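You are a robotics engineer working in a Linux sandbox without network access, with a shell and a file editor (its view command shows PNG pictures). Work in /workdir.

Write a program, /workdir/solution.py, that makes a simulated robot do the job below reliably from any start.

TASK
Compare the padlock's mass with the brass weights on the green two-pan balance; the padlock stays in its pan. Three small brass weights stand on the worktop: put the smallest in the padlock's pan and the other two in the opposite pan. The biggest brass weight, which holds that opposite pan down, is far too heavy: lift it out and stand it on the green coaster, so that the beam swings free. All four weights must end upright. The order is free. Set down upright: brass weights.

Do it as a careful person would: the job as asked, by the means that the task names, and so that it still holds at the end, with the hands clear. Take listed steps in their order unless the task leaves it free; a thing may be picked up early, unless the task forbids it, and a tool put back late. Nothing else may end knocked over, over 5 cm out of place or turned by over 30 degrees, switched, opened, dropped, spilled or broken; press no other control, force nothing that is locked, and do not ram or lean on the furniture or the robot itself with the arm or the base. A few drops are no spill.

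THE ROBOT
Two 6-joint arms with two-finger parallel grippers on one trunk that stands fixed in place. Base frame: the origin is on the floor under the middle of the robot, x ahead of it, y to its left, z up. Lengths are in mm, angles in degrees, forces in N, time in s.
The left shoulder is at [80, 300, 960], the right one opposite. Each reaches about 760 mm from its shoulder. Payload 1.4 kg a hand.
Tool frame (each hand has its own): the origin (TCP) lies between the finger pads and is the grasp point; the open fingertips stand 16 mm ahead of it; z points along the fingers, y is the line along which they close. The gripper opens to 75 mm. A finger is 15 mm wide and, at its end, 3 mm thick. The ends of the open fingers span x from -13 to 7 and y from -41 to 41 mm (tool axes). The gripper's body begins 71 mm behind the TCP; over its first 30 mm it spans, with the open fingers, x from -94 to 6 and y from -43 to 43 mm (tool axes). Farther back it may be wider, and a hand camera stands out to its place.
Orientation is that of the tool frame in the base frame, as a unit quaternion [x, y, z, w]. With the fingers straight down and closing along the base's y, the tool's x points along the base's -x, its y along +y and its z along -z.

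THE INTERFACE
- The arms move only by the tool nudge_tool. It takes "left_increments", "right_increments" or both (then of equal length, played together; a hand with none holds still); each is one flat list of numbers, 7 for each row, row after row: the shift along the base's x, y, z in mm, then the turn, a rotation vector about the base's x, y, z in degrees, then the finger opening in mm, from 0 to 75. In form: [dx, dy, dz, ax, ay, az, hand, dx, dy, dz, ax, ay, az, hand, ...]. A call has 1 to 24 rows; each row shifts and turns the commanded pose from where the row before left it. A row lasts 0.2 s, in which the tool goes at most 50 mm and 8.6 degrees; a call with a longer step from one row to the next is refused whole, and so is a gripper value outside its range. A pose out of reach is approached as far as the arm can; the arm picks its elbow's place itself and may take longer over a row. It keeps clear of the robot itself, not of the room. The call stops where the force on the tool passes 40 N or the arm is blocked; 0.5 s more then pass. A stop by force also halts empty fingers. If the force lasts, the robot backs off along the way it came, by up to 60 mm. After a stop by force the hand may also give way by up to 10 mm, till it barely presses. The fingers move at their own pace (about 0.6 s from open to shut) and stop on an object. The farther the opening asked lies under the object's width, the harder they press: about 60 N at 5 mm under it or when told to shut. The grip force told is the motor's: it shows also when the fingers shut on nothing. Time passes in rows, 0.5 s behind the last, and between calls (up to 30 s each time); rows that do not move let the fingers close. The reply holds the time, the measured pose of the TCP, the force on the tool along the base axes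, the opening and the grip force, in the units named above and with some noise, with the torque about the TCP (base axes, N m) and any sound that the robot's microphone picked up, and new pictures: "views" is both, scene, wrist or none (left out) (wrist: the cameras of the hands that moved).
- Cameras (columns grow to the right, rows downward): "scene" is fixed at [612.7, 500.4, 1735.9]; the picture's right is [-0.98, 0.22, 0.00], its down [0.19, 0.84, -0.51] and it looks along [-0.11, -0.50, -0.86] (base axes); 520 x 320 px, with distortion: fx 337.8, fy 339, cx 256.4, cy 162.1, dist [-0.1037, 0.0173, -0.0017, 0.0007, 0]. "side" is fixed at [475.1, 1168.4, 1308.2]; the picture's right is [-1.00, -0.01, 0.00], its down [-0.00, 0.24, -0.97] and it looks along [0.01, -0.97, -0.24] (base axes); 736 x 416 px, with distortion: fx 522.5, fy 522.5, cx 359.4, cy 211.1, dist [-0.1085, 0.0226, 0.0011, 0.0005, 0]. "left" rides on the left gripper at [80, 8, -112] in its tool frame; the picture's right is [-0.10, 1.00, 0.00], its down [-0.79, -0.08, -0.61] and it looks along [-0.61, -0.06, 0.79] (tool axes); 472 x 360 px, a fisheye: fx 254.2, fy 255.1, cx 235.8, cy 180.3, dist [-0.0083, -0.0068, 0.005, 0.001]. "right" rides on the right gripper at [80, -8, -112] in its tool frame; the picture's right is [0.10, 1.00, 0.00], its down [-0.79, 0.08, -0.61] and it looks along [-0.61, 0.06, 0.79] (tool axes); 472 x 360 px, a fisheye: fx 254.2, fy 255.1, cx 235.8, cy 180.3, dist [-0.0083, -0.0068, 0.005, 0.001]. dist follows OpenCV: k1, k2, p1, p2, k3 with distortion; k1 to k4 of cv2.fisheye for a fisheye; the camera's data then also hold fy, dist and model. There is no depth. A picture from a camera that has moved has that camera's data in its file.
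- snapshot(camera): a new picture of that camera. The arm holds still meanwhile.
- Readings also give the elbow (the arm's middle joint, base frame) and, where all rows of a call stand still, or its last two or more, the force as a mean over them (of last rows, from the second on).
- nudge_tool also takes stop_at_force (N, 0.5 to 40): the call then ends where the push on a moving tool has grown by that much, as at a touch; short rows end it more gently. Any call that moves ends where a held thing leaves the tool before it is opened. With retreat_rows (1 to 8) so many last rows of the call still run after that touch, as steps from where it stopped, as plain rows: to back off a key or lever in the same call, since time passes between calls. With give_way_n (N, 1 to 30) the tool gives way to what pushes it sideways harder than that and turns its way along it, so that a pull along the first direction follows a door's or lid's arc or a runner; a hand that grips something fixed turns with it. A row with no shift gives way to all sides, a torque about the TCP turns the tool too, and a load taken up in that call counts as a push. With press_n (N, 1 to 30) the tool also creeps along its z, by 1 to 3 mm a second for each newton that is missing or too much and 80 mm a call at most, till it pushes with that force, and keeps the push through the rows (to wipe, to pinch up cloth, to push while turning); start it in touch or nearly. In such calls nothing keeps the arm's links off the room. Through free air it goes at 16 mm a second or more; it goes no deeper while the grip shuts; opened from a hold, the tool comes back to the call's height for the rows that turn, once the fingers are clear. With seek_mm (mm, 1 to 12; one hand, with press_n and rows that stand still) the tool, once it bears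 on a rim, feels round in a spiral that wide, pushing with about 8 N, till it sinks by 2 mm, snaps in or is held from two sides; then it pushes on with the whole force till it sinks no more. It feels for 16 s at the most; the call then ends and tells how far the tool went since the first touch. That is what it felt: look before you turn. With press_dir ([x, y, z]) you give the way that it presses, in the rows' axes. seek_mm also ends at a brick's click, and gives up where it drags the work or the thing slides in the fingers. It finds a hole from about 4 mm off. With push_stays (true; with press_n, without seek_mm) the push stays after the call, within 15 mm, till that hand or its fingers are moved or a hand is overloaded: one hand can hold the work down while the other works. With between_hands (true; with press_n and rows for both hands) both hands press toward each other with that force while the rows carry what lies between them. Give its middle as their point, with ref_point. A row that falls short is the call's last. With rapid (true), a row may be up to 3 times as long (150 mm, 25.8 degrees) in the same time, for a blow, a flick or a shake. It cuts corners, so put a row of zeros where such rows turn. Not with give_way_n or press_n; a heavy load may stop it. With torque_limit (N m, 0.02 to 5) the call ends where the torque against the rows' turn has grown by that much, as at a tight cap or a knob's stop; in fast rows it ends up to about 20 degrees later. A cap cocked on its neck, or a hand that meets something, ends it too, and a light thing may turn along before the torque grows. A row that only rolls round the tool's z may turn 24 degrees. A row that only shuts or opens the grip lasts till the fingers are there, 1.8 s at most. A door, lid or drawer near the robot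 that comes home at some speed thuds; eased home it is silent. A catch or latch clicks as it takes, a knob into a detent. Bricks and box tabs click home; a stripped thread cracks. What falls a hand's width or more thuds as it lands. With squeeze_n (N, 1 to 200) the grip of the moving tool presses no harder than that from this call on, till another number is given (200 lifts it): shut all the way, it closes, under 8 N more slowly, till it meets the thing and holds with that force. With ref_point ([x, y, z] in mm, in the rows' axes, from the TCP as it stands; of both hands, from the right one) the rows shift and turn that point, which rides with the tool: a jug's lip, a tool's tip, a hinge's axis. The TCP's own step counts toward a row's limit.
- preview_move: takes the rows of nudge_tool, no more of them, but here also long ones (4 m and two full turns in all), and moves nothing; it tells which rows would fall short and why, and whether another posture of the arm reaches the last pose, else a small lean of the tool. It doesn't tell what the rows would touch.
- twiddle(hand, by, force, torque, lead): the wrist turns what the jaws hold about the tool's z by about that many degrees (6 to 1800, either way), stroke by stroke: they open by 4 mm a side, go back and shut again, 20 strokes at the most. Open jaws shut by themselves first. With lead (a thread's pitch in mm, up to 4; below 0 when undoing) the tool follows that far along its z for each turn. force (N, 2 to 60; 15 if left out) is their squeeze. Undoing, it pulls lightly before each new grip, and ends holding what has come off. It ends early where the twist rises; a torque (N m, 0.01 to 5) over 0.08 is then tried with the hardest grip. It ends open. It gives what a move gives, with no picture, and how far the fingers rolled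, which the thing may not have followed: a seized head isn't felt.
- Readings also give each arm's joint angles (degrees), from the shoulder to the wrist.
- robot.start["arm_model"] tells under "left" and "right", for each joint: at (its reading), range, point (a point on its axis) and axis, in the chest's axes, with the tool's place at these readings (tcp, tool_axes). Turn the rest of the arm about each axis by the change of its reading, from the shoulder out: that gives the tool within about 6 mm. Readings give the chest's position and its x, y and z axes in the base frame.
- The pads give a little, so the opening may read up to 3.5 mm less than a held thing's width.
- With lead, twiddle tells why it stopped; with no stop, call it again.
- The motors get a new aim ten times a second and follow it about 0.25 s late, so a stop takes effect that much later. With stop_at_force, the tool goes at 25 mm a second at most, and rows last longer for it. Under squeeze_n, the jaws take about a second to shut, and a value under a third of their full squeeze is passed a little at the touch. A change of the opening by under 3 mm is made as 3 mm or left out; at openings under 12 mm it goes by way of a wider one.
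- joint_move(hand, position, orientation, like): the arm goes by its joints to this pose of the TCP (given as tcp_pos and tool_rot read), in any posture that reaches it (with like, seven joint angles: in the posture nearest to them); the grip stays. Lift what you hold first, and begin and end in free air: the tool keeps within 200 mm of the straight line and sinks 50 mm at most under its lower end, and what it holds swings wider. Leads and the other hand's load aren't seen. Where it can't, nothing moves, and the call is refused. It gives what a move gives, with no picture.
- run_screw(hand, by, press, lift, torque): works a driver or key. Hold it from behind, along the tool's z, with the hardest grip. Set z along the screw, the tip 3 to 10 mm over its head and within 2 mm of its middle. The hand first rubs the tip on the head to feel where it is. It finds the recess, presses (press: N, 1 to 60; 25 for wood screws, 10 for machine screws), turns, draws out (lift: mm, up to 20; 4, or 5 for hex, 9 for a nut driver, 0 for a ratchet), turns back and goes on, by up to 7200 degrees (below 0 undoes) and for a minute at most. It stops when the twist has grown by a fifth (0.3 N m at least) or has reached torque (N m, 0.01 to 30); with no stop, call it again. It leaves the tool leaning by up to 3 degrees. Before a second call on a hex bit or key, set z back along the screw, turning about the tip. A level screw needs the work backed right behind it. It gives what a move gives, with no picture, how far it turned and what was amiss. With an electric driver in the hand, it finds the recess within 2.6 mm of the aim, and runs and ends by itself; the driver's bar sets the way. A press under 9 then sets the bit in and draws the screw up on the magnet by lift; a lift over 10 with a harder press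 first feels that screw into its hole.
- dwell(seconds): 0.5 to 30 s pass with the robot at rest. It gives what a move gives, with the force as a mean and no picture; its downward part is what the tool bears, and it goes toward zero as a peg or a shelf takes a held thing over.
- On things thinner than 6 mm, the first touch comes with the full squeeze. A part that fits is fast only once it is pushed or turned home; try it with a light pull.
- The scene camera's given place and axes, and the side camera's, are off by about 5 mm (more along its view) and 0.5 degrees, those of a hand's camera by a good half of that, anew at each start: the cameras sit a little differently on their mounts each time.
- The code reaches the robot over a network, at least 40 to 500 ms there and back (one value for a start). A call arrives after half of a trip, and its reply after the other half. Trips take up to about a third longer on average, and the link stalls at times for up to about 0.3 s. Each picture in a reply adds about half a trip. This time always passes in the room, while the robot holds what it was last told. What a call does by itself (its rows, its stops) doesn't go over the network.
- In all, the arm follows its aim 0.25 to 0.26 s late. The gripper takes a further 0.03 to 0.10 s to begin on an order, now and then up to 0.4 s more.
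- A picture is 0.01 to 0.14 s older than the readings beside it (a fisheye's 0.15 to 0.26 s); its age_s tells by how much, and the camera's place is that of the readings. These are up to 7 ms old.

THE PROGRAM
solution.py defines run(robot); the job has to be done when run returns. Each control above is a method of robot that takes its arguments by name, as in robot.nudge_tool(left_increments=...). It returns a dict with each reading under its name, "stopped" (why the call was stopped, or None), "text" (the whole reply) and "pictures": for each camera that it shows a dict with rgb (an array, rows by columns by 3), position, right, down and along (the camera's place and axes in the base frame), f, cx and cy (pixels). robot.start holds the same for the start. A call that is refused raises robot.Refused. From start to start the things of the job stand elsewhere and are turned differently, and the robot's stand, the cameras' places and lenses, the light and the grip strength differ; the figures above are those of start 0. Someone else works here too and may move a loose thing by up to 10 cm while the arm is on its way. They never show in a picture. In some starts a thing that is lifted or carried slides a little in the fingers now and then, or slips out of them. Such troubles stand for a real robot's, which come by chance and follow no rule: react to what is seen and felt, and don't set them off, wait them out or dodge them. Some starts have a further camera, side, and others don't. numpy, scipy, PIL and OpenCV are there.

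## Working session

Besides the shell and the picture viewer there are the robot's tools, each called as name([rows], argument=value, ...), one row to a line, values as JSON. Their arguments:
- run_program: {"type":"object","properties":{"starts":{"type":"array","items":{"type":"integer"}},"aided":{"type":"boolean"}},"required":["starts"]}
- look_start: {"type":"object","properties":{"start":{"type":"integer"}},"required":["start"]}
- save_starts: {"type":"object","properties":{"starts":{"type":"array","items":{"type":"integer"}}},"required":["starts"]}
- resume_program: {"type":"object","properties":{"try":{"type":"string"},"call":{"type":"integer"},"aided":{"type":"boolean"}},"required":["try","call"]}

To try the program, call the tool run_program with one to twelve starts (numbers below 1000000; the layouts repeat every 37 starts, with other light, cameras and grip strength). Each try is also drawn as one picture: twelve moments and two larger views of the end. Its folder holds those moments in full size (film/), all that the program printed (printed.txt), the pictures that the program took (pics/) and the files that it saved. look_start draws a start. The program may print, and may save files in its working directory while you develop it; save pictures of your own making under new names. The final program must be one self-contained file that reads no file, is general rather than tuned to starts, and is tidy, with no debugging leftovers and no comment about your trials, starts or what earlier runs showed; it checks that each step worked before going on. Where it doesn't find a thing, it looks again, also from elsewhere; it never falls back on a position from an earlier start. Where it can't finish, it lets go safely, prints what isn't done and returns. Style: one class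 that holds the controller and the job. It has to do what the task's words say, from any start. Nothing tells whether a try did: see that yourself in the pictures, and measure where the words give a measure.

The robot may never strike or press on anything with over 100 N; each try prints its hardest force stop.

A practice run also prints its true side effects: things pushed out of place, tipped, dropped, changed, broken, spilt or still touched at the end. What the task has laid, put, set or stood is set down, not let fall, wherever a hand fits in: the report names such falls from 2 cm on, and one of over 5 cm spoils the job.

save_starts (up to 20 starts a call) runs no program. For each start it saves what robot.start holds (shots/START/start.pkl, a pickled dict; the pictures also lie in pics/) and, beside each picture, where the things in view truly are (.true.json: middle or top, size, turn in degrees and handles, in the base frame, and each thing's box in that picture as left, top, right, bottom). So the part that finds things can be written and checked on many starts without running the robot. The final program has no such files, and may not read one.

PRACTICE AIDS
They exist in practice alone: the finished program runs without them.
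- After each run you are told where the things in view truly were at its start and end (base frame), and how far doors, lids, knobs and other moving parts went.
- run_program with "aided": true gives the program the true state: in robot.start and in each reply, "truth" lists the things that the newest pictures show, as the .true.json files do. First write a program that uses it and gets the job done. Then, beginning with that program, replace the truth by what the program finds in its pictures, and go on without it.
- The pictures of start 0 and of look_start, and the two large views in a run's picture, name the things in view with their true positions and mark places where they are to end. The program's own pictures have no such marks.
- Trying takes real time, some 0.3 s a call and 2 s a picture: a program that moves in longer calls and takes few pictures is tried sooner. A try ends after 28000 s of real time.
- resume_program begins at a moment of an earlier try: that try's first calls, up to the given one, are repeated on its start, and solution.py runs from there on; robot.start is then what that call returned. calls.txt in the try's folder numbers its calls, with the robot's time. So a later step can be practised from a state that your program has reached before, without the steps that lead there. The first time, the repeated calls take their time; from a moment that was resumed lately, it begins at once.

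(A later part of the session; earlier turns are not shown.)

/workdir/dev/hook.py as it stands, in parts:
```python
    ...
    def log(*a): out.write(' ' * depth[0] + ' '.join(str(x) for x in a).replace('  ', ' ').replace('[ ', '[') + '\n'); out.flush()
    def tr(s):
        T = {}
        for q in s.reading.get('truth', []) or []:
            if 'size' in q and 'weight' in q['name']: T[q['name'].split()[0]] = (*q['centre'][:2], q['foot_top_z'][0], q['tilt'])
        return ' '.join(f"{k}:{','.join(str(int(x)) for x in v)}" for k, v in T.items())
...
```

run_program(starts=[68,87,93,92,96,71,135,147], aided=true)

```text
start 68: the program ran to its end; ended at 394 s after 211 calls; force stops 0; side effects: none; picture: runs/023_start68/film.png
truly, at the start (base frame, mm): 20 g brass weight middle [606.0, 89.0, 909.0], turned 23.0 degrees; left balance pan top [680.0, 49.0, 1012.0], turned -90.0 degrees; 100 g brass weight middle [534.0, -349.0, 915.0], turned 0.0 degrees; right balance pan top [680.0, -149.0, 980.0], turned -90.0 degrees; 50 g brass weight middle [528.0, -71.0, 912.0], turned 83.0 degrees; 500 g brass weight middle [700.0, -149.0, 1006.0], turned 0.0 degrees; green coaster middle [574.0, 216.0, 902.0], turned 62.0 degrees; dishwasher start button middle [508.0, -262.0, 783.0], slid to -0.0 (shut 0.0, open 2.0); dishwasher power button middle [508.0, 76.0, 783.0], slid to -0.0 (shut 0.0, open 2.0); dishwasher program dial middle [499.0, 17.0, 789.0], turned to -0.0 degrees (shut 0.0, open 240.0); black patterned coffee saucer middle [713.0, 260.0, 908.0], turned 0.0 degrees; black patterned coffee cup middle [720.0, 263.0, 931.0], turned 19.0 degrees; right balance pan middle [680.0, -149.0, 982.0], turned to -9.0 degrees (shut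 -12.0, open 12.0); two-pan balance middle [680.0, -50.0, 967.0], turned -90.0 degrees; balance beam middle [680.0, -50.0, 965.0], turned to 9.0 degrees (shut -9.0, open 9.0); corner drawer middle [717.0, 492.0, 765.0], slid to 0.0 (shut 0.0, open 379.0)
truly, at the end (base frame, mm): 20 g brass weight middle [654.0, 54.0, 1005.0], turned 33.0 degrees; left balance pan top [680.0, 50.0, 996.0], turned -90.0 degrees; 100 g brass weight middle [693.0, -170.0, 1011.0], turned 18.0 degrees; right balance pan top [680.0, -150.0, 996.0], turned -90.0 degrees; 50 g brass weight middle [657.0, -158.0, 1008.0], turned 70.0 degrees; 500 g brass weight middle [575.0, 218.0, 931.0], turned 61.0 degrees; green coaster middle [574.0, 216.0, 902.0], turned 62.0 degrees; dishwasher start button middle [508.0, -262.0, 783.0], slid to -0.0 (shut 0.0, open 2.0); right balance pan middle [680.0, -150.0, 997.0], turned to -0.0 degrees (shut -12.0, open 12.0); black patterned coffee cup middle [720.0, 263.0, 931.0], turned 19.0 degrees; black patterned coffee saucer middle [713.0, 260.0, 908.0], turned 0.0 degrees; dishwasher power button middle [508.0, 76.0, 783.0], slid to -0.0 (shut 0.0, open 2.0); water glass middle [730.0, 540.0, 963.0], turned 25.0 degrees; balance beam middle [680.0, -50.0, 965.0], turned to 0.0 degrees (shut -9.0, open 9.0); left balance pan middle [680.0, 50.0, 997.0], turned to -0.0 degrees (shut -12.0, open 12.0); dishwasher program dial middle [499.0, 17.0, 789.0], turned to -0.0 degrees (shut 0.0, open 240.0)
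truly, parts that move: dishwasher start button slides from 0 (shut) to 2 (open) mm: -0 at the start, -0 to -0 on the way, -0 at the end; dishwasher power button slides from 0 (shut) to 2 (open) mm: -0 at the start, -0 to -0 on the way, -0 at the end; dishwasher program dial turns from 0 (shut) to 240 (open) degrees: -0 at the start, -0 to -0 on the way, -0 at the end; right balance pan turns from -12 (shut) to 12 (open) degrees: -9 at the start, -9 to -9 on the way, -9 at the end; balance beam turns from -9 (shut) to 9 (open) degrees: 9 at the start, -9 to 9 on the way, 0 at the end; corner drawer slides from 0 (shut) to 379 (open) mm: 0 at the start, 0 to 0 on the way, 0 at the end; left balance pan turns from -12 (shut) to 12 (open) degrees: -9 at the start, -9 to -9 on the way, -9 at the end; coffee machine button slides from 0 (shut) to 3 (open) mm: -0 at the start, -0 to -0 on the way, -0 at the end
Trouble: the 500 g weight slipped out.

start 87: the program ran to its end; ended at 323 s after 181 calls; force stops 0; side effects: none; picture: runs/023_start87/film.png
truly, at the start (base frame, mm): 20 g brass weight middle [510.0, -26.0, 909.0], turned -43.0 degrees; left balance pan top [680.0, 99.0, 1012.0], turned -90.0 degrees; 100 g brass weight middle [583.0, -266.0, 915.0], turned 146.0 degrees; right balance pan top [680.0, -99.0, 980.0], turned -90.0 degrees; 50 g brass weight middle [552.0, -128.0, 912.0], turned -12.0 degrees; 500 g brass weight middle [700.0, -99.0, 1006.0], turned 0.0 degrees; green coaster middle [565.0, 284.0, 902.0], turned 33.0 degrees; dishwasher start button middle [508.0, -212.0, 783.0], slid to -0.0 (shut 0.0, open 2.0); dishwasher power button middle [508.0, 126.0, 783.0], slid to -0.0 (shut 0.0, open 2.0); dishwasher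 program dial middle [499.0, 67.0, 789.0], turned to -0.0 degrees (shut 0.0, open 240.0); black patterned coffee saucer middle [713.0, 310.0, 908.0], turned 0.0 degrees; black patterned coffee cup middle [720.0, 313.0, 931.0], turned 19.0 degrees; right balance pan middle [680.0, -99.0, 982.0], turned to -9.0 degrees (shut -12.0, open 12.0); left balance pan middle [680.0, 99.0, 1013.0], turned to -9.0 degrees (shut -12.0, open 12.0); padlock middle [695.0, 96.0, 1019.0], turned 0.0 degrees; two-pan balance middle [680.0, 0.0, 967.0], turned -90.0 degrees
truly, at the end (base frame, mm): 20 g brass weight middle [658.0, 108.0, 1005.0], turned -28.0 degrees; left balance pan top [680.0, 100.0, 996.0], turned -90.0 degrees; 100 g brass weight middle [692.0, -118.0, 1011.0], turned 157.0 degrees; right balance pan top [680.0, -100.0, 996.0], turned -90.0 degrees; 50 g brass weight middle [655.0, -106.0, 1008.0], turned -13.0 degrees; 500 g brass weight middle [566.0, 287.0, 931.0], turned 42.0 degrees; green coaster middle [565.0, 284.0, 902.0], turned 33.0 degrees; dishwasher start button middle [508.0, -212.0, 783.0], slid to -0.0 (shut 0.0, open 2.0); black patterned coffee cup middle [720.0, 313.0, 931.0], turned 19.0 degrees; black patterned coffee saucer middle [713.0, 310.0, 908.0], turned 0.0 degrees; dishwasher power button middle [508.0, 126.0, 783.0], slid to -0.0 (shut 0.0, open 2.0); left balance pan middle [680.0, 100.0, 997.0], turned to 0.0 degrees (shut -12.0, open 12.0); dishwasher program dial middle [499.0, 67.0, 789.0], turned to -0.0 degrees (shut 0.0, open 240.0); right balance pan middle [680.0, -100.0, 997.0], turned to 0.0 degrees (shut -12.0, open 12.0); padlock middle [695.0, 98.0, 1003.0], turned 0.0 degrees; water glass middle [730.0, 590.0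, 963.0], turned 25.0 degrees
truly, parts that move: dishwasher start button slides from 0 (shut) to 2 (open) mm: -0 at the start, -0 to -0 on the way, -0 at the end; dishwasher power button slides from 0 (shut) to 2 (open) mm: -0 at the start, -0 to -0 on the way, -0 at the end; dishwasher program dial turns from 0 (shut) to 240 (open) degrees: -0 at the start, -0 to -0 on the way, -0 at the end; right balance pan turns from -12 (shut) to 12 (open) degrees: -9 at the start, -9 to -9 on the way, -9 at the end; left balance pan turns from -12 (shut) to 12 (open) degrees: -9 at the start, -9 to -9 on the way, -9 at the end; balance beam turns from -9 (shut) to 9 (open) degrees: 9 at the start, -9 to 9 on the way, -0 at the end; coffee machine button slides from 0 (shut) to 3 (open) mm: -0 at the start, -0 to -0 on the way, -0 at the end; right balance pan turns from -12 (shut) to 12 (open) degrees: 9 at the start, 9 to 9 on the way, 9 at the end

start 93: the program ran to its end; ended at 355 s after 179 calls; force stops 0; side effects: none; picture: runs/023_start93/film.png
truly, at the start (base frame, mm): 20 g brass weight middle [573.0, 110.0, 909.0], turned -141.0 degrees; left balance pan top [680.0, 99.0, 1012.0], turned -90.0 degrees; 100 g brass weight middle [584.0, -290.0, 915.0], turned 121.0 degrees; right balance pan top [680.0, -99.0, 980.0], turned -90.0 degrees; 50 g brass weight middle [539.0, -128.0, 912.0], turned -40.0 degrees; 500 g brass weight middle [700.0, -99.0, 1006.0], turned 0.0 degrees; green coaster middle [579.0, 272.0, 902.0], turned 71.0 degrees; dishwasher start button middle [508.0, -212.0, 783.0], slid to -0.0 (shut 0.0, open 2.0); dishwasher power button middle [508.0, 126.0, 783.0], slid to -0.0 (shut 0.0, open 2.0); dishwasher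 program dial middle [499.0, 67.0, 789.0], turned to -0.0 degrees (shut 0.0, open 240.0); black patterned coffee saucer middle [713.0, 310.0, 908.0], turned 0.0 degrees; black patterned coffee cup middle [720.0, 313.0, 931.0], turned 19.0 degrees; right balance pan middle [680.0, -99.0, 982.0], turned to -9.0 degrees (shut -12.0, open 12.0); left balance pan middle [680.0, 99.0, 1013.0], turned to -9.0 degrees (shut -12.0, open 12.0); padlock middle [695.0, 96.0, 1019.0], turned 0.0 degrees; two-pan balance middle [680.0, 0.0, 967.0], turned -90.0 degrees
truly, at the end (base frame, mm): 20 g brass weight middle [656.0, 104.0, 1005.0], turned -154.0 degrees; left balance pan top [680.0, 100.0, 996.0], turned -90.0 degrees; 100 g brass weight middle [694.0, -121.0, 1011.0], turned 135.0 degrees; right balance pan top [680.0, -100.0, 996.0], turned -90.0 degrees; 50 g brass weight middle [657.0, -107.0, 1008.0], turned -42.0 degrees; 500 g brass weight middle [581.0, 272.0, 931.0], turned 71.0 degrees; green coaster middle [579.0, 272.0, 902.0], turned 71.0 degrees; dishwasher start button middle [508.0, -212.0, 783.0], slid to -0.0 (shut 0.0, open 2.0); black patterned coffee cup middle [720.0, 313.0, 931.0], turned 19.0 degrees; black patterned coffee saucer middle [713.0, 310.0, 908.0], turned 0.0 degrees; dishwasher power button middle [508.0, 126.0, 783.0], slid to -0.0 (shut 0.0, open 2.0); left balance pan middle [680.0, 100.0, 997.0], turned to 0.1 degrees (shut -12.0, open 12.0); dishwasher program dial middle [499.0, 67.0, 789.0], turned to -0.0 degrees (shut 0.0, open 240.0); right balance pan middle [680.0, -100.0, 997.0], turned to 0.1 degrees (shut -12.0, open 12.0); padlock middle [695.0, 98.0, 1003.0], turned 0.0 degrees; water glass middle [730.0, 590.0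, 963.0], turned 25.0 degrees
truly, parts that move: dishwasher start button slides from 0 (shut) to 2 (open) mm: -0 at the start, -0 to -0 on the way, -0 at the end; dishwasher power button slides from 0 (shut) to 2 (open) mm: -0 at the start, -0 to -0 on the way, -0 at the end; dishwasher program dial turns from 0 (shut) to 240 (open) degrees: -0 at the start, -0 to -0 on the way, -0 at the end; right balance pan turns from -12 (shut) to 12 (open) degrees: -9 at the start, -9 to -9 on the way, -9 at the end; left balance pan turns from -12 (shut) to 12 (open) degrees: -9 at the start, -9 to -9 on the way, -9 at the end; balance beam turns from -9 (shut) to 9 (open) degrees: 9 at the start, -9 to 9 on the way, -0.1 at the end; coffee machine button slides from 0 (shut) to 3 (open) mm: -0 at the start, -0 to -0 on the way, -0 at the end; right balance pan turns from -12 (shut) to 12 (open) degrees: 9 at the start, 9 to 9 on the way, 9 at the end
Trouble: the 20 g weight is not where it was.

start 92: the program ran to its end; ended at 317 s after 168 calls; force stops 0; side effects: none; picture: runs/023_start92/film.png
truly, at the start (base frame, mm): 20 g brass weight middle [533.0, 42.0, 909.0], turned -71.0 degrees; left balance pan top [680.0, 99.0, 1012.0], turned -90.0 degrees; 100 g brass weight middle [562.0, -119.0, 915.0], turned 116.0 degrees; right balance pan top [680.0, -99.0, 980.0], turned -90.0 degrees; 50 g brass weight middle [546.0, -181.0, 912.0], turned -106.0 degrees; 500 g brass weight middle [700.0, -99.0, 1006.0], turned 0.0 degrees; green coaster middle [549.0, 320.0, 902.0], turned -105.0 degrees; dishwasher start button middle [508.0, -212.0, 783.0], slid to -0.0 (shut 0.0, open 2.0); dishwasher power button middle [508.0, 126.0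, 783.0], slid to -0.0 (shut 0.0, open 2.0); dishwasher program dial middle [499.0, 67.0, 789.0], turned to -0.0 degrees (shut 0.0, open 240.0); black patterned coffee saucer middle [713.0, 310.0, 908.0], turned 0.0 degrees; black patterned coffee cup middle [720.0, 313.0, 931.0], turned 19.0 degrees; right balance pan middle [680.0, -99.0, 982.0], turned to -9.0 degrees (shut -12.0, open 12.0); left balance pan middle [680.0, 99.0, 1013.0], turned to -9.0 degrees (shut -12.0, open 12.0); padlock middle [695.0, 96.0, 1019.0], turned 0.0 degrees; two-pan balance middle [680.0, 0.0, 967.0], turned -90.0 degrees
truly, at the end (base frame, mm): 20 g brass weight middle [658.0, 106.0, 1005.0], turned -60.0 degrees; left balance pan top [680.0, 100.0, 996.0], turned -90.0 degrees; 100 g brass weight middle [692.0, -120.0, 1011.0], turned 101.0 degrees; right balance pan top [680.0, -100.0, 996.0], turned -90.0 degrees; 50 g brass weight middle [653.0, -107.0, 1008.0], turned -114.0 degrees; 500 g brass weight middle [550.0, 323.0, 931.0], turned 59.0 degrees; green coaster middle [549.0, 320.0, 902.0], turned -105.0 degrees; dishwasher start button middle [508.0, -212.0, 783.0], slid to -0.0 (shut 0.0, open 2.0); black patterned coffee cup middle [720.0, 313.0, 931.0], turned 19.0 degrees; dishwasher power button middle [508.0, 126.0, 783.0], slid to -0.0 (shut 0.0, open 2.0); black patterned coffee saucer middle [713.0, 310.0, 908.0], turned 0.0 degrees; left balance pan middle [680.0, 100.0, 997.0], turned to 0.1 degrees (shut -12.0, open 12.0); dishwasher program dial middle [499.0, 67.0, 789.0], turned to -0.0 degrees (shut 0.0, open 240.0); padlock middle [695.0, 98.0, 1003.0], turned 0.0 degrees; right balance pan middle [680.0, -100.0, 997.0], turned to 0.1 degrees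 (shut -12.0, open 12.0); water glass middle [730.0, 590.0, 963.0], turned 25.0 degrees
truly, parts that move: dishwasher start button slides from 0 (shut) to 2 (open) mm: -0 at the start, -0 to -0 on the way, -0 at the end; dishwasher power button slides from 0 (shut) to 2 (open) mm: -0 at the start, -0 to -0 on the way, -0 at the end; dishwasher program dial turns from 0 (shut) to 240 (open) degrees: -0 at the start, -0 to -0 on the way, -0 at the end; right balance pan turns from -12 (shut) to 12 (open) degrees: -9 at the start, -9 to -9 on the way, -9 at the end; left balance pan turns from -12 (shut) to 12 (open) degrees: -9 at the start, -9 to -9 on the way, -9 at the end; balance beam turns from -9 (shut) to 9 (open) degrees: 9 at the start, -9 to 9 on the way, -0.1 at the end; coffee machine button slides from 0 (shut) to 3 (open) mm: -0 at the start, -0 to -0 on the way, -0 at the end; right balance pan turns from -12 (shut) to 12 (open) degrees: 9 at the start, 9 to 9 on the way, 9 at the end

start 96: the program ran to its end; ended at 647 s after 348 calls; force stops 0; side effects: weight tipped; picture: runs/023_start96/film.png
truly, at the start (base frame, mm): 20 g brass weight middle [605.0, 72.0, 909.0], turned -107.0 degrees; left balance pan top [680.0, 99.0, 1012.0], turned -90.0 degrees; 100 g brass weight middle [690.0, -229.0, 915.0], turned -157.0 degrees; right balance pan top [680.0, -99.0, 980.0], turned -90.0 degrees; 50 g brass weight middle [599.0, -22.0, 912.0], turned -75.0 degrees; 500 g brass weight middle [700.0, -99.0, 1006.0], turned 0.0 degrees; green coaster middle [564.0, 242.0, 902.0], turned -83.0 degrees; dishwasher start button middle [508.0, -212.0, 783.0], slid to -0.0 (shut 0.0, open 2.0); dishwasher power button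 middle [508.0, 126.0, 783.0], slid to -0.0 (shut 0.0, open 2.0); dishwasher program dial middle [499.0, 67.0, 789.0], turned to 0.0 degrees (shut 0.0, open 240.0); black patterned coffee saucer middle [713.0, 310.0, 908.0], turned 0.0 degrees; black patterned coffee cup middle [720.0, 313.0, 931.0], turned 19.0 degrees; right balance pan middle [680.0, -99.0, 982.0], turned to -9.0 degrees (shut -12.0, open 12.0); left balance pan middle [680.0, 99.0, 1013.0], turned to -9.0 degrees (shut -12.0, open 12.0); padlock middle [695.0, 96.0, 1019.0], turned 0.0 degrees; two-pan balance middle [680.0, 0.0, 967.0], turned -90.0 degrees
truly, at the end (base frame, mm): 20 g brass weight middle [662.0, 111.0, 989.0], turned -125.0 degrees; left balance pan top [687.0, 104.0, 980.0], turned -82.0 degrees; 100 g brass weight middle [719.0, -114.0, 1027.0], turned -142.0 degrees; right balance pan top [713.0, -91.0, 1012.0], turned -82.0 degrees; 50 g brass weight middle [606.0, -18.0, 910.0], turned 10.0 degrees; 500 g brass weight middle [564.0, 245.0, 931.0], turned 47.0 degrees; green coaster middle [564.0, 242.0, 902.0], turned -83.0 degrees; dishwasher start button middle [508.0, -212.0, 783.0], slid to -0.0 (shut 0.0, open 2.0); dishwasher power button middle [508.0, 126.0, 783.0], slid to -0.0 (shut 0.0, open 2.0); black patterned coffee cup middle [720.0, 313.0, 931.0], turned 19.0 degrees; black patterned coffee saucer middle [713.0, 310.0, 908.0], turned 0.0 degrees; dishwasher program dial middle [499.0, 67.0, 789.0], turned to 0.0 degrees (shut 0.0, open 240.0); left balance pan middle [687.0, 104.0, 982.0], turned to 9.0 degrees (shut -12.0, open 12.0); right balance pan middle [713.0, -91.0, 1013.0], turned to 9.0 degrees (shut -12.0, open 12.0); padlock middle [702.0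, 104.0, 988.0], turned 8.0 degrees
truly, parts that move: dishwasher start button slides from 0 (shut) to 2 (open) mm: -0 at the start, -0 to -0 on the way, -0 at the end; dishwasher power button slides from 0 (shut) to 2 (open) mm: -0 at the start, -0 to -0 on the way, -0 at the end; dishwasher program dial turns from 0 (shut) to 240 (open) degrees: 0 at the start, 0 to 0 on the way, 0 at the end; right balance pan turns from -12 (shut) to 12 (open) degrees: -9 at the start, -9 to -9 on the way, -9 at the end; left balance pan turns from -12 (shut) to 12 (open) degrees: -9 at the start, -9 to -9 on the way, -9 at the end; balance beam turns from -9 (shut) to 9 (open) degrees: 9 at the start, -9 to 9 on the way, -9 at the end; coffee machine button slides from 0 (shut) to 3 (open) mm: -0 at the start, -0 to -0 on the way, -0 at the end; right balance pan turns from -12 (shut) to 12 (open) degrees: 9 at the start, 9 to 9 on the way, 9 at the end
Trouble: the 50 g weight slipped out.
Trouble: the fingers don't get round the 50 g weight.
Trouble: the right hand doesn't get where it is sent.
Trouble: the right hand doesn't get where it is sent.
Trouble: the fingers don't get round the 50 g weight.
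Trouble: the right hand doesn't get where it is sent.
Trouble: the right hand doesn't get where it is sent.
Trouble: the 50 g weight slipped out.
Trouble: the 50 g weight is not where it was.
Trouble: the 50 g weight is not where it was.
Trouble: the 50 g weight is not where it was.
Trouble: the 50 g weight is not where it was.
Not done: the 50 g weight is not seen standing in its place.

start 71: the program ran to its end; ended at 343 s after 163 calls; force stops 0; side effects: none; picture: runs/023_start71/film.png
truly, at the start (base frame, mm): 20 g brass weight middle [504.0, 40.0, 909.0], turned 42.0 degrees; left balance pan top [680.0, 99.0, 1012.0], turned -90.0 degrees; 100 g brass weight middle [575.0, -240.0, 915.0], turned -137.0 degrees; right balance pan top [680.0, -99.0, 980.0], turned -90.0 degrees; 50 g brass weight middle [516.0, -207.0, 912.0], turned -30.0 degrees; 500 g brass weight middle [700.0, -99.0, 1006.0], turned 0.0 degrees; green coaster middle [547.0, 283.0, 902.0], turned -19.0 degrees; dishwasher start button middle [508.0, -212.0, 783.0], slid to -0.0 (shut 0.0, open 2.0); dishwasher power button middle [508.0, 126.0, 783.0], slid to -0.0 (shut 0.0, open 2.0); dishwasher program dial middle [499.0, 67.0, 789.0], turned to -0.0 degrees (shut 0.0, open 240.0); black patterned coffee saucer middle [713.0, 310.0, 908.0], turned 0.0 degrees; black patterned coffee cup middle [720.0, 313.0, 931.0], turned 19.0 degrees; right balance pan middle [680.0, -99.0, 982.0], turned to -9.0 degrees (shut -12.0, open 12.0); left balance pan middle [680.0, 99.0, 1013.0], turned to -9.0 degrees (shut -12.0, open 12.0); padlock middle [695.0, 96.0, 1019.0], turned 0.0 degrees; two-pan balance middle [680.0, 0.0, 967.0], turned -90.0 degrees
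truly, at the end (base frame, mm): 20 g brass weight middle [656.0, 108.0, 1005.0], turned 56.0 degrees; left balance pan top [680.0, 100.0, 996.0], turned -90.0 degrees; 100 g brass weight middle [693.0, -119.0, 1011.0], turned -128.0 degrees; right balance pan top [680.0, -100.0, 996.0], turned -90.0 degrees; 50 g brass weight middle [654.0, -104.0, 1008.0], turned -23.0 degrees; 500 g brass weight middle [549.0, 283.0, 931.0], turned 57.0 degrees; green coaster middle [547.0, 283.0, 902.0], turned -19.0 degrees; dishwasher start button middle [508.0, -212.0, 783.0], slid to -0.0 (shut 0.0, open 2.0); black patterned coffee cup middle [720.0, 313.0, 931.0], turned 19.0 degrees; black patterned coffee saucer middle [713.0, 310.0, 908.0], turned 0.0 degrees; dishwasher power button middle [508.0, 126.0, 783.0], slid to -0.0 (shut 0.0, open 2.0); left balance pan middle [680.0, 100.0, 997.0], turned to -0.2 degrees (shut -12.0, open 12.0); dishwasher program dial middle [499.0, 67.0, 789.0], turned to -0.0 degrees (shut 0.0, open 240.0); right balance pan middle [680.0, -100.0, 997.0], turned to -0.2 degrees (shut -12.0, open 12.0); padlock middle [695.0, 98.0, 1004.0], turned 0.0 degrees; water glass middle [730.0, 590.0, 963.0], turned 25.0 degrees
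truly, parts that move: dishwasher start button slides from 0 (shut) to 2 (open) mm: -0 at the start, -0 to -0 on the way, -0 at the end; dishwasher power button slides from 0 (shut) to 2 (open) mm: -0 at the start, -0 to -0 on the way, -0 at the end; dishwasher program dial turns from 0 (shut) to 240 (open) degrees: -0 at the start, -0 to -0 on the way, -0 at the end; right balance pan turns from -12 (shut) to 12 (open) degrees: -9 at the start, -9 to -9 on the way, -9 at the end; left balance pan turns from -12 (shut) to 12 (open) degrees: -9 at the start, -9 to -9 on the way, -9 at the end; balance beam turns from -9 (shut) to 9 (open) degrees: 9 at the start, -9 to 9 on the way, 0.2 at the end; coffee machine button slides from 0 (shut) to 3 (open) mm: -0 at the start, -0 to -0 on the way, -0 at the end; right balance pan turns from -12 (shut) to 12 (open) degrees: 9 at the start, 9 to 9 on the way, 9 at the end

start 135: the program ran to its end; ended at 834 s after 452 calls; force stops 0; side effects: none; picture: runs/023_start135/film.png
truly, at the start (base frame, mm): 20 g brass weight middle [534.0, 121.0, 909.0], turned -66.0 degrees; left balance pan top [680.0, 99.0, 1012.0], turned -90.0 degrees; 100 g brass weight middle [527.0, -108.0, 915.0], turned 8.0 degrees; right balance pan top [680.0, -99.0, 980.0], turned -90.0 degrees; 50 g brass weight middle [661.0, -170.0, 912.0], turned 70.0 degrees; 500 g brass weight middle [700.0, -99.0, 1006.0], turned 0.0 degrees; green coaster middle [544.0, 248.0, 902.0], turned -107.0 degrees; dishwasher start button middle [508.0, -212.0, 783.0], slid to -0.0 (shut 0.0, open 2.0); dishwasher power button middle [508.0, 126.0, 783.0], slid to -0.0 (shut 0.0, open 2.0); dishwasher program dial middle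 [499.0, 67.0, 789.0], turned to -0.0 degrees (shut 0.0, open 240.0); black patterned coffee saucer middle [713.0, 310.0, 908.0], turned 0.0 degrees; black patterned coffee cup middle [720.0, 313.0, 931.0], turned 19.0 degrees; right balance pan middle [680.0, -99.0, 982.0], turned to -9.0 degrees (shut -12.0, open 12.0); left balance pan middle [680.0, 99.0, 1013.0], turned to -9.0 degrees (shut -12.0, open 12.0); padlock middle [695.0, 96.0, 1019.0], turned 0.0 degrees; two-pan balance middle [680.0, 0.0, 967.0], turned -90.0 degrees
truly, at the end (base frame, mm): 20 g brass weight middle [659.0, 109.0, 1005.0], turned -62.0 degrees; left balance pan top [681.0, 102.0, 996.0], turned -89.0 degrees; 100 g brass weight middle [664.0, -106.0, 1011.0], turned 55.0 degrees; right balance pan top [686.0, -98.0, 996.0], turned -89.0 degrees; 50 g brass weight middle [687.0, -72.0, 1008.0], turned 39.0 degrees; 500 g brass weight middle [549.0, 256.0, 931.0], turned 31.0 degrees; green coaster middle [544.0, 248.0, 902.0], turned -107.0 degrees; dishwasher start button middle [508.0, -212.0, 783.0], slid to -0.0 (shut 0.0, open 2.0); black patterned coffee cup middle [720.0, 313.0, 931.0], turned 19.0 degrees; dishwasher power button middle [508.0, 126.0, 783.0], slid to -0.0 (shut 0.0, open 2.0); black patterned coffee saucer middle [713.0, 310.0, 908.0], turned 0.0 degrees; left balance pan middle [681.0, 102.0, 997.0], turned to -0.1 degrees (shut -12.0, open 12.0); dishwasher program dial middle [499.0, 67.0, 789.0], turned to -0.0 degrees (shut 0.0, open 240.0); right balance pan middle [686.0, -98.0, 997.0], turned to -0.1 degrees (shut -12.0, open 12.0); padlock middle [696.0, 100.0, 1004.0], turned 1.0 degrees; water glass middle [730.0, 590.0, 963.0], turned 25.0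 degrees
truly, parts that move: dishwasher start button slides from 0 (shut) to 2 (open) mm: -0 at the start, -0 to -0 on the way, -0 at the end; dishwasher power button slides from 0 (shut) to 2 (open) mm: -0 at the start, -0 to -0 on the way, -0 at the end; dishwasher program dial turns from 0 (shut) to 240 (open) degrees: -0 at the start, -0 to -0 on the way, -0 at the end; right balance pan turns from -12 (shut) to 12 (open) degrees: -9 at the start, -9 to -9 on the way, -9 at the end; left balance pan turns from -12 (shut) to 12 (open) degrees: -9 at the start, -9 to -9 on the way, -9 at the end; balance beam turns from -9 (shut) to 9 (open) degrees: 9 at the start, -9 to 9 on the way, 0.1 at the end; coffee machine button slides from 0 (shut) to 3 (open) mm: -0 at the start, -0 to -0 on the way, -0 at the end; right balance pan turns from -12 (shut) to 12 (open) degrees: 9 at the start, 9 to 9 on the way, 9 at the end
Trouble: the 100 g weight is not where it was.
Trouble: the 100 g weight slipped out.
Trouble: it isn't clear how the 100 g weight has landed.
Trouble: the right hand doesn't get where it is sent.
Trouble: the fingers don't get round the 50 g weight.
Trouble: the fingers don't get round the 50 g weight.
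Trouble: the right hand doesn't get where it is sent.
Trouble: the 100 g weight is not where it was.
Trouble: the 100 g weight is not where it was.
Trouble: the 100 g weight is not where it was.
Trouble: the 100 g weight is not where it was.

start 147: the program ran to its end; ended at 309 s after 150 calls; force stops 0; side effects: none; picture: runs/023_start147/film.png
truly, at the start (base frame, mm): 20 g brass weight middle [612.0, 25.0, 909.0], turned -177.0 degrees; left balance pan top [680.0, 49.0, 1012.0], turned -90.0 degrees; 100 g brass weight middle [598.0, -150.0, 915.0], turned -90.0 degrees; right balance pan top [680.0, -149.0, 980.0], turned -90.0 degrees; 50 g brass weight middle [566.0, -98.0, 912.0], turned -86.0 degrees; 500 g brass weight middle [700.0, -149.0, 1006.0], turned 0.0 degrees; green coaster middle [541.0, 170.0, 902.0], turned -108.0 degrees; dishwasher start button middle [508.0, -262.0, 783.0], slid to -0.0 (shut 0.0, open 2.0); dishwasher power button middle [508.0, 76.0, 783.0], slid to -0.0 (shut 0.0, open 2.0); dishwasher program dial middle [499.0, 17.0, 789.0], turned to 0.0 degrees (shut 0.0, open 240.0); black patterned coffee saucer middle [713.0, 260.0, 908.0], turned 0.0 degrees; black patterned coffee cup middle [720.0, 263.0, 931.0], turned 19.0 degrees; right balance pan middle [680.0, -149.0, 982.0], turned to -9.0 degrees (shut -12.0, open 12.0); two-pan balance middle [680.0, -50.0, 967.0], turned -90.0 degrees; balance beam middle [680.0, -50.0, 965.0], turned to 9.0 degrees (shut -9.0, open 9.0); corner drawer middle [717.0, 492.0, 765.0], slid to 0.0 (shut 0.0, open 379.0)
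truly, at the end (base frame, mm): 20 g brass weight middle [656.0, 56.0, 1005.0], turned 146.0 degrees; left balance pan top [680.0, 50.0, 996.0], turned -90.0 degrees; 100 g brass weight middle [683.0, -174.0, 1011.0], turned -93.0 degrees; right balance pan top [680.0, -150.0, 996.0], turned -90.0 degrees; 50 g brass weight middle [656.0, -141.0, 1008.0], turned -104.0 degrees; 500 g brass weight middle [545.0, 181.0, 931.0], turned 43.0 degrees; green coaster middle [541.0, 170.0, 902.0], turned -108.0 degrees; dishwasher start button middle [508.0, -262.0, 783.0], slid to -0.0 (shut 0.0, open 2.0); black patterned coffee cup middle [720.0, 263.0, 931.0], turned 19.0 degrees; right balance pan middle [680.0, -150.0, 997.0], turned to 0.1 degrees (shut -12.0, open 12.0); black patterned coffee saucer middle [713.0, 260.0, 908.0], turned 0.0 degrees; dishwasher power button middle [508.0, 76.0, 783.0], slid to -0.0 (shut 0.0, open 2.0); water glass middle [730.0, 540.0, 963.0], turned 25.0 degrees; left balance pan middle [680.0, 50.0, 997.0], turned to 0.1 degrees (shut -12.0, open 12.0); balance beam middle [680.0, -50.0, 965.0], turned to -0.1 degrees (shut -9.0, open 9.0); dishwasher program dial middle [499.0, 17.0, 789.0], turned to 0.0 degrees (shut 0.0, open 240.0)
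truly, parts that move: dishwasher start button slides from 0 (shut) to 2 (open) mm: -0 at the start, -0 to -0 on the way, -0 at the end; dishwasher power button slides from 0 (shut) to 2 (open) mm: -0 at the start, -0 to -0 on the way, -0 at the end; dishwasher program dial turns from 0 (shut) to 240 (open) degrees: 0 at the start, 0 to 0 on the way, 0 at the end; right balance pan turns from -12 (shut) to 12 (open) degrees: -9 at the start, -9 to -9 on the way, -9 at the end; balance beam turns from -9 (shut) to 9 (open) degrees: 9 at the start, -9 to 9 on the way, -0.1 at the end; corner drawer slides from 0 (shut) to 379 (open) mm: 0 at the start, 0 to 0 on the way, 0 at the end; left balance pan turns from -12 (shut) to 12 (open) degrees: -9 at the start, -9 to -9 on the way, -9 at the end; coffee machine button slides from 0 (shut) to 3 (open) mm: -0 at the start, -0 to -0 on the way, -0 at the end
```

```bash
cd /workdir; cat > dev/rt.sh <<'E'
# rt.sh RUN : step summary with the truth
awk '/glance #/{g=$0} /^ *examine \[|^ *plan|^ *!! (approach|lift|put|examine|survey)|EASED|^ *lower|^lift/{t=g; sub(/.*glance /,"",t); sub(/ [lr] T /," ",t); sub(/ 500:.*/,"",t); s=$0; sub(/ bal\[.*/,"",s); print NR, s, " |", t}' /workdir/runs/$1/log.txt | sed 's/RuntimeError//; s/  */ /g' | cut -c1-215
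E
sh dev/rt.sh 023_start96
```

```text
55 plan 500 right t72 az-10 sl0.5 m9.6 worktop | #22 20:605,72,900,0 100:690,-229,900,0 50:599,-22,900,0
82 lift right 500 | #36 20:605,72,900,0 100:690,-229,900,0 50:599,-22,900,0
105 lower [532.3 -125.9 922. ] | #44 20:605,72,900,0 100:690,-229,900,0 50:599,-22,900,0
117 plan 500 left t40 az-42 sl0.5 m11.8 coaster | #53 20:605,72,900,0 100:690,-229,900,0 50:599,-22,900,0
139 lift left 500 | #63 20:605,72,900,0 100:690,-229,900,0 50:599,-22,900,0
161 lower [576.6 223.5 931.5] | #71 20:605,72,900,0 100:690,-229,900,0 50:599,-22,900,0
173 plan 20 left t48 az16 sl0.5 m5.1 right pan | #80 20:605,72,900,0 100:690,-229,900,0 50:599,-22,900,0
207 lift left 20 | #97 20:605,72,900,0 100:690,-229,900,0 50:599,-22,900,0
235 lower [668.9 83.8 998.7] | #107 20:637,111,1016,3 100:690,-229,900,0 50:599,-22,900,0
248 plan 100 right t48 az4 sl0.5 m11.8 left pan | #117 20:656,109,980,0 100:690,-229,900,0 50:599,-22,900,0
271 lift right 100 | #127 20:656,109,980,0 100:690,-229,900,0 50:599,-22,900,0
297 lower [693.9 -149.9 1036.2] | #136 20:656,109,980,0 100:634,-129,1046,7 50:599,-22,900,0
310 plan 50 right t48 az25 sl0.5 m11.8 left pan | #145 20:656,109,980,0 100:683,-122,1012,0 50:599,-22,900,0
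347 lift right 50 | #165 20:656,109,980,0 100:683,-122,1012,0 50:599,-22,900,0
352 !! lift ('the 50 g weight slipped out') | #165 20:656,109,980,0 100:683,-122,1012,0 50:599,-22,900,0
381 examine [0.34, 0.46, 0.74, 0.44, 0.36, 0.57, 0.32, 0.52, 0.72, 0.48, 0.53, 0.62] [644.4 -46. ] lean126 b195 | #181 20:656,109,980,0 100:683,-122,1012,0 50:625,-19,900,180
382 plan_righting 50 right t52 az12 sl0.5 m0.9 | #181 20:656,109,980,0 100:683,-122,1012,0 50:625,-19,900,180
407 EASED [30.3 -6.7 4.1] | #191 20:656,110,995,0 100:683,-123,997,0 50:625,-19,900,180
414 EASED [19.8 -8.8 3.6] | #194 20:656,109,980,0 100:683,-122,1012,0 50:625,-19,900,180
421 EASED [17.4 -13.9 4.5] | #198 20:656,109,980,0 100:684,-122,1012,0 50:624,-19,900,180
428 EASED [15.4 -13.2 5.7] | #202 20:656,109,980,0 100:684,-122,1012,0 50:624,-19,900,180
429 !! approach ("the fingers don't get round the 50 g weight") | #202 20:656,109,980,0 100:684,-122,1012,0 50:624,-19,900,180
432 plan_righting 50 right t48 az11 sl1.2 m-4.0 | #202 20:656,109,980,0 100:684,-122,1012,0 50:624,-19,900,180
452 EASED [14.6 -2.2 -22.8] | #213 20:656,109,987,0 100:684,-122,1005,0 50:624,-19,900,180
454 !! approach ("the right hand doesn't get where it is sent") | #213 20:656,109,987,0 100:684,-122,1005,0 50:624,-19,900,180
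458 plan_righting 50 right t52 az11 sl0.5 m-0.4 | #213 20:656,109,987,0 100:684,-122,1005,0 50:624,-19,900,180
478 EASED [11.6 0.6 -18.4] | #224 20:656,109,980,0 100:684,-121,1012,0 50:624,-19,900,180
480 !! approach ("the right hand doesn't get where it is sent") | #224 20:656,109,980,0 100:684,-121,1012,0 50:624,-19,900,180
484 plan_righting 50 right t52 az11 sl0.5 m-1.5 | #224 20:656,109,980,0 100:684,-121,1012,0 50:624,-19,900,180
509 EASED [27.5 -8.9 -0.4] | #238 20:656,110,991,0 100:684,-123,1001,0 50:624,-19,900,180
516 EASED [19.9 -8.1 2. ] | #241 20:656,109,980,0 100:684,-121,1012,0 50:624,-19,900,180
523 EASED [18.2 -14.3 3.5] | #245 20:656,109,980,0 100:684,-121,1012,0 50:624,-18,900,180
530 EASED [14.8 -13.4 4. ] | #249 20:656,109,980,0 100:684,-121,1012,0 50:624,-18,900,180
531 !! approach ("the fingers don't get round the 50 g weight") | #249 20:656,109,980,0 100:684,-121,1012,0 50:624,-18,900,180
535 plan_righting 50 right t52 az11 sl0.5 m-1.3 | #249 20:656,109,980,0 100:684,-121,1012,0 50:624,-18,900,180
555 EASED [11.5 0.6 -27.5] | #261 
557 !! approach ("the right hand doesn't get where it is sent") | #261 
561 plan_righting 50 right t52 az12 sl0.5 m-0.6 | #261 
582 EASED [0.7 -1.2 -27.8] | #273 
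584 !! approach ("the right hand doesn't get where it is sent") | #273 
588 plan_righting 50 right t44 az12 sl1.2 m-4.9 | #273 
608 lift right 50 | #286 
613 !! lift ('the 50 g weight slipped out') | #286 
642 examine [0.49, 0.75, 0.41, 0.65, 0.56, 0.64, 0.33, 0.68, 0.44, 0.57, 0.43, 0.51] [614. -46.1] lean126 b15 | #302 20:662,111,980,0 100:719,-114,1012,0 50:606,-18,899,90
643 plan_righting 50 right t44 az13 sl0.5 m11.0 | #302 20:662,111,980,0 100:719,-114,1012,0 50:606,-18,899,90
651 !! approach ('the 50 g weight is not where it was') | #305 20:662,111,980,0 100:719,-114,1012,0 50:606,-18,899,90
677 examine [0.47, 0.78, 0.55, 0.52, 0.55, 0.66, 0.39, 0.64, 0.56, 0.65, 0.4, 0.71] [613.2 -48.2] lean126 b15 | #316 20:662,111,980,0 100:719,-114,1012,0 50:606,-18,899,90
678 plan_righting 50 right t44 az12 sl0.5 m11.0 | #316 20:662,111,980,0 100:719,-114,1012,0 50:606,-18,899,90
686 !! approach ('the 50 g weight is not where it was') | #319 20:662,111,980,0 100:719,-114,1012,0 50:606,-18,899,90
712 examine [0.48, 0.77, 0.4, 0.5, 0.51, 0.65, 0.41, 0.68, 0.42, 0.77, 0.6, 0.67] [613.8 -46.9] lean90 b270 | #330 20:662,111,980,0 100:719,-114,1012,0 50:606,-18,899,90
713 plan_righting 50 left t44 az-57 sl0.5 m-3.0 | #330 20:662,111,980,0 100:719,-114,1012,0 50:606,-18,899,90
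723 !! approach ('the 50 g weight is not where it was') | #334 20:662,111,980,0 100:719,-114,1012,0 50:606,-18,899,90
747 examine [0.46, 0.75, 0.47, 0.67, 0.46, 0.42, 0.4, 0.75, 0.53, 0.67, 0.45, 0.76] [612.2 -47.3] lean126 b15 | #344 20:662,111,980,0 100:719,-114,1012,0 50:606,-18,899,90
748 plan_righting 50 right t44 az13 sl0.5 m11.0 | #344 20:662,111,980,0 100:719,-114,1012,0 50:606,-18,899,90
756 !! approach ('the 50 g weight is not where it was') | #347 20:662,111,980,0 100:719,-114,1012,0 50:606,-18,899,90
```

```bash
cd /workdir && sh dev/rt.sh 023_start135 | tail -n +7
```

```text
147 plan 100 right t56 az23 sl0.5 m11.8 right pan | #67 20:658,106,980,0 100:527,-108,900,0 50:661,-170,900,0
162 !! approach ('the 100 g weight is not where it was') | #73 20:658,106,980,0 100:519,-192,900,0 50:661,-170,900,0
178 plan 100 right t48 az14 sl0.5 m11.8 right pan | #79 20:658,106,980,0 100:519,-192,900,0 50:661,-170,900,0
201 lift right 100 | #89 20:658,106,980,0 100:519,-192,900,0 50:661,-170,900,0
206 !! lift ('the 100 g weight slipped out') | #89 20:658,106,980,0 100:519,-192,900,0 50:661,-170,900,0
234 examine [0.45, 0.61, 0.8, 0.66, 0.41, 0.51, 0.5, 0.43, 0.6, 0.49, 0.45, 0.48] [515.2 -191.6] lean90 b285 | #104 20:658,106,980,0 100:517,-197,900,90 50:661,-170,900,0
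235 plan_righting 100 left t56 az-59 sl0.5 m7.4 | #104 20:658,106,980,0 100:517,-197,900,90 50:661,-170,900,0
265 lift left 100 | #119 20:658,106,980,0 100:517,-197,900,90 50:661,-170,900,0
287 lower [527.9 399.8 918.5] | #127 20:658,106,980,0 100:542,390,937,62 50:661,-170,900,0
307 !! examine ("it isn't clear how the 100 g weight has landed") | #140 20:658,106,980,0 100:558,385,894,90 50:661,-170,900,0
308 plan 50 right t52 az53 sl0.5 m1.1 right pan | #140 20:658,106,980,0 100:558,385,894,90 50:661,-170,900,0
330 EASED [2.4 4.9 -18.9] | #148 20:658,106,980,0 100:558,385,894,90 50:661,-170,900,0
332 !! approach ("the right hand doesn't get where it is sent") | #148 20:658,106,980,0 100:558,385,894,90 50:661,-170,900,0
335 plan 50 right t52 az52 sl0.5 m1.6 right pan | #148 20:658,106,980,0 100:558,385,894,90 50:661,-170,900,0
361 EASED [5.6 14.9 -11. ] | #161 20:658,108,994,0 100:558,385,894,90 50:661,-170,900,0
368 EASED [1.4 18.3 -7.6] | #165 20:658,108,996,0 100:558,385,894,90 50:661,-170,900,0
375 EASED [-3. 18.4 -11.1] | #169 20:659,108,988,0 100:558,385,894,90 50:661,-170,900,0
381 EASED [-5.1 9.3 -18. ] | #173 20:659,107,980,0 100:558,385,894,90 50:661,-170,900,0
382 !! approach ("the fingers don't get round the 50 g weight") | #173 20:659,107,980,0 100:558,385,894,90 50:661,-170,900,0
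385 plan 50 right t52 az53 sl0.5 m-0.9 right pan | #173 20:659,107,980,0 100:558,385,894,90 50:661,-170,900,0
411 EASED [4.8 12.8 -16.9] | #187 20:659,108,985,0 100:558,385,894,90 50:661,-170,900,0
418 EASED [3.8 15.5 -11.8] | #190 20:659,108,988,0 100:558,385,894,90 50:661,-170,900,0
425 EASED [0.5 17.8 -10.7] | #194 20:659,108,984,0 100:558,385,894,90 50:661,-170,900,0
432 EASED [-2.4 17. -15.8] | #198 20:659,108,986,0 100:558,385,894,90 50:661,-170,900,0
433 !! approach ("the fingers don't get round the 50 g weight") | #198 20:659,108,986,0 100:558,385,894,90 50:661,-170,900,0
437 plan 50 right t52 az53 sl0.5 m-3.0 right pan | #198 20:659,108,986,0 100:558,385,894,90 50:661,-170,900,0
457 EASED [0.8 3.1 -18.8] | #210 20:659,107,980,0 100:558,385,894,90 50:661,-170,900,0
459 !! approach ("the right hand doesn't get where it is sent") | #210 20:659,107,980,0 100:558,385,894,90 50:661,-170,900,0
485 examine [0.53, 0.58, 0.56, 0.63, 0.49, 0.56, 0.56, 0.47, 0.47, 0.36, 0.44, 0.38] [559.1 395.3] lean90 b195 | #223 20:659,107,980,0 100:558,385,894,90 50:661,-170,900,0
486 plan_righting 100 left t80 az11 sl0.5 m11.5 | #223 20:659,107,980,0 100:558,385,894,90 50:661,-170,900,0
494 !! approach ('the 100 g weight is not where it was') | #226 20:659,107,980,0 100:558,385,894,90 50:661,-170,900,0
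516 examine [0.56, 0.6, 0.47, 0.55, 0.65, 0.66, 0.57, 0.51, 0.47, 0.35, 0.45, 0.36] [558. 396.2] lean90 b195 | #235 20:659,107,980,0 100:558,385,894,90 50:661,-170,900,0
517 plan_righting 100 left t80 az11 sl0.5 m11.5 | #235 20:659,107,980,0 100:558,385,894,90 50:661,-170,900,0
525 !! approach ('the 100 g weight is not where it was') | #238 20:659,107,980,0 100:558,385,894,90 50:661,-170,900,0
547 examine [0.62, 0.62, 0.48, 0.54, 0.62, 0.63, 0.63, 0.52, 0.45, 0.39, 0.42, 0.34] [558.9 396.3] lean90 b195 | #247 20:659,107,980,0 100:558,385,894,90 50:661,-170,900,0
548 plan_righting 100 left t72 az11 sl0.5 m11.5 | #247 20:659,107,980,0 100:558,385,894,90 50:661,-170,900,0
556 !! approach ('the 100 g weight is not where it was') | #250 20:659,107,980,0 100:558,385,894,90 50:661,-170,900,0
578 examine [0.57, 0.6, 0.53, 0.59, 0.65, 0.6, 0.61, 0.56, 0.47, 0.35, 0.37, 0.38] [558.3 396.1] lean90 b195 | #259 20:659,107,980,0 100:558,385,894,90 50:661,-170,900,0
579 plan_righting 100 left t80 az11 sl0.5 m11.5 | #259 20:659,107,980,0 100:558,385,894,90 50:661,-170,900,0
587 !! approach ('the 100 g weight is not where it was') | #262 20:659,107,980,0 100:558,385,894,90 50:661,-170,900,0
588 plan 50 right t52 az53 sl0.5 m1.6 right pan | #262 20:659,107,980,0 100:558,385,894,90 50:661,-170,900,0
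616 EASED [4.6 12.7 -15.7] | #272 20:659,107,980,0 100:558,385,894,90 50:661,-170,900,0
625 EASED [-3.7 18.5 -2.8] | #277 20:659,109,986,0 100:558,385,894,90 50:661,-170,900,0
633 lift right 50 | #286 20:659,109,984,0 100:558,385,894,90 50:661,-170,900,0
663 lower [670.4 -73.4 1033.4] | #295 20:659,108,980,0 100:558,385,894,90 50:636,-85,1049,7
700 examine [0.52, 0.59, 0.48, 0.61, 0.59, 0.66, 0.5, 0.56, 0.45, 0.37, 0.39, 0.41] [560.1 397.2] lean90 b195 | #319 20:659,108,980,0 100:558,385,894,90 50:687,-71,1012,0
701 plan_righting 100 left t16 az11 sl0.5 m11.6 | #319 20:659,108,980,0 100:558,385,894,90 50:687,-71,1012,0
722 lift left 100 | #328 20:659,108,980,0 100:558,385,894,90 50:687,-71,1012,0
744 lower [521.4 398.4 924.2] | #336 20:659,108,980,0 100:518,387,929,90 50:687,-71,1012,0
764 examine [0.63, 0.64, 0.48, 0.51, 0.38, 0.42, 0.47, 0.35, 0.43, 0.47, 0.31, 0.38] [524.1 401.2] lean90 b15 | #349 20:659,108,980,0 100:525,390,895,90 50:687,-71,1012,0
765 plan_righting 100 left t16 az12 sl0.5 m11.7 | #349 20:659,108,980,0 100:525,390,895,90 50:687,-71,1012,0
790 lift left 100 | #360 20:659,108,980,0 100:525,390,895,90 50:687,-71,1012,0
811 lower [526. 399.3 917. ] | #368 20:659,108,980,0 100:530,390,923,23 50:687,-71,1012,0
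831 examine [0.93, 0.92, 0.26, 0.69, 0.34, 0.6, 0.56, 0.31, 0.26, 0.53, 0.38, 0.29] [531.5 401.3] lean0 b0 | #381 20:659,108,980,0 100:530,392,900,0 50:687,-71,1012,0
832 plan 100 left t40 az12 sl0.5 m11.8 worktop | #381 20:659,108,980,0 100:530,392,900,0 50:687,-71,1012,0
853 lift left 100 | #390 20:659,108,980,0 100:530,392,900,0 50:687,-71,1012,0
877 lower [532.5 2. 922.4] | #399 20:659,108,980,0 100:530,1,938,1 50:687,-71,1012,0
890 plan 100 right t48 az32 sl0.5 m11.8 right pan | #409 20:659,108,980,0 100:541,-6,900,0 50:687,-71,1012,0
927 lift right 100 | #429 20:659,108,980,0 100:541,-6,900,0 50:687,-71,1012,0
954 lower [650.8 -104.7 1032.2] | #438 20:659,108,980,0 100:642,-112,1047,8 50:687,-71,1012,0
```

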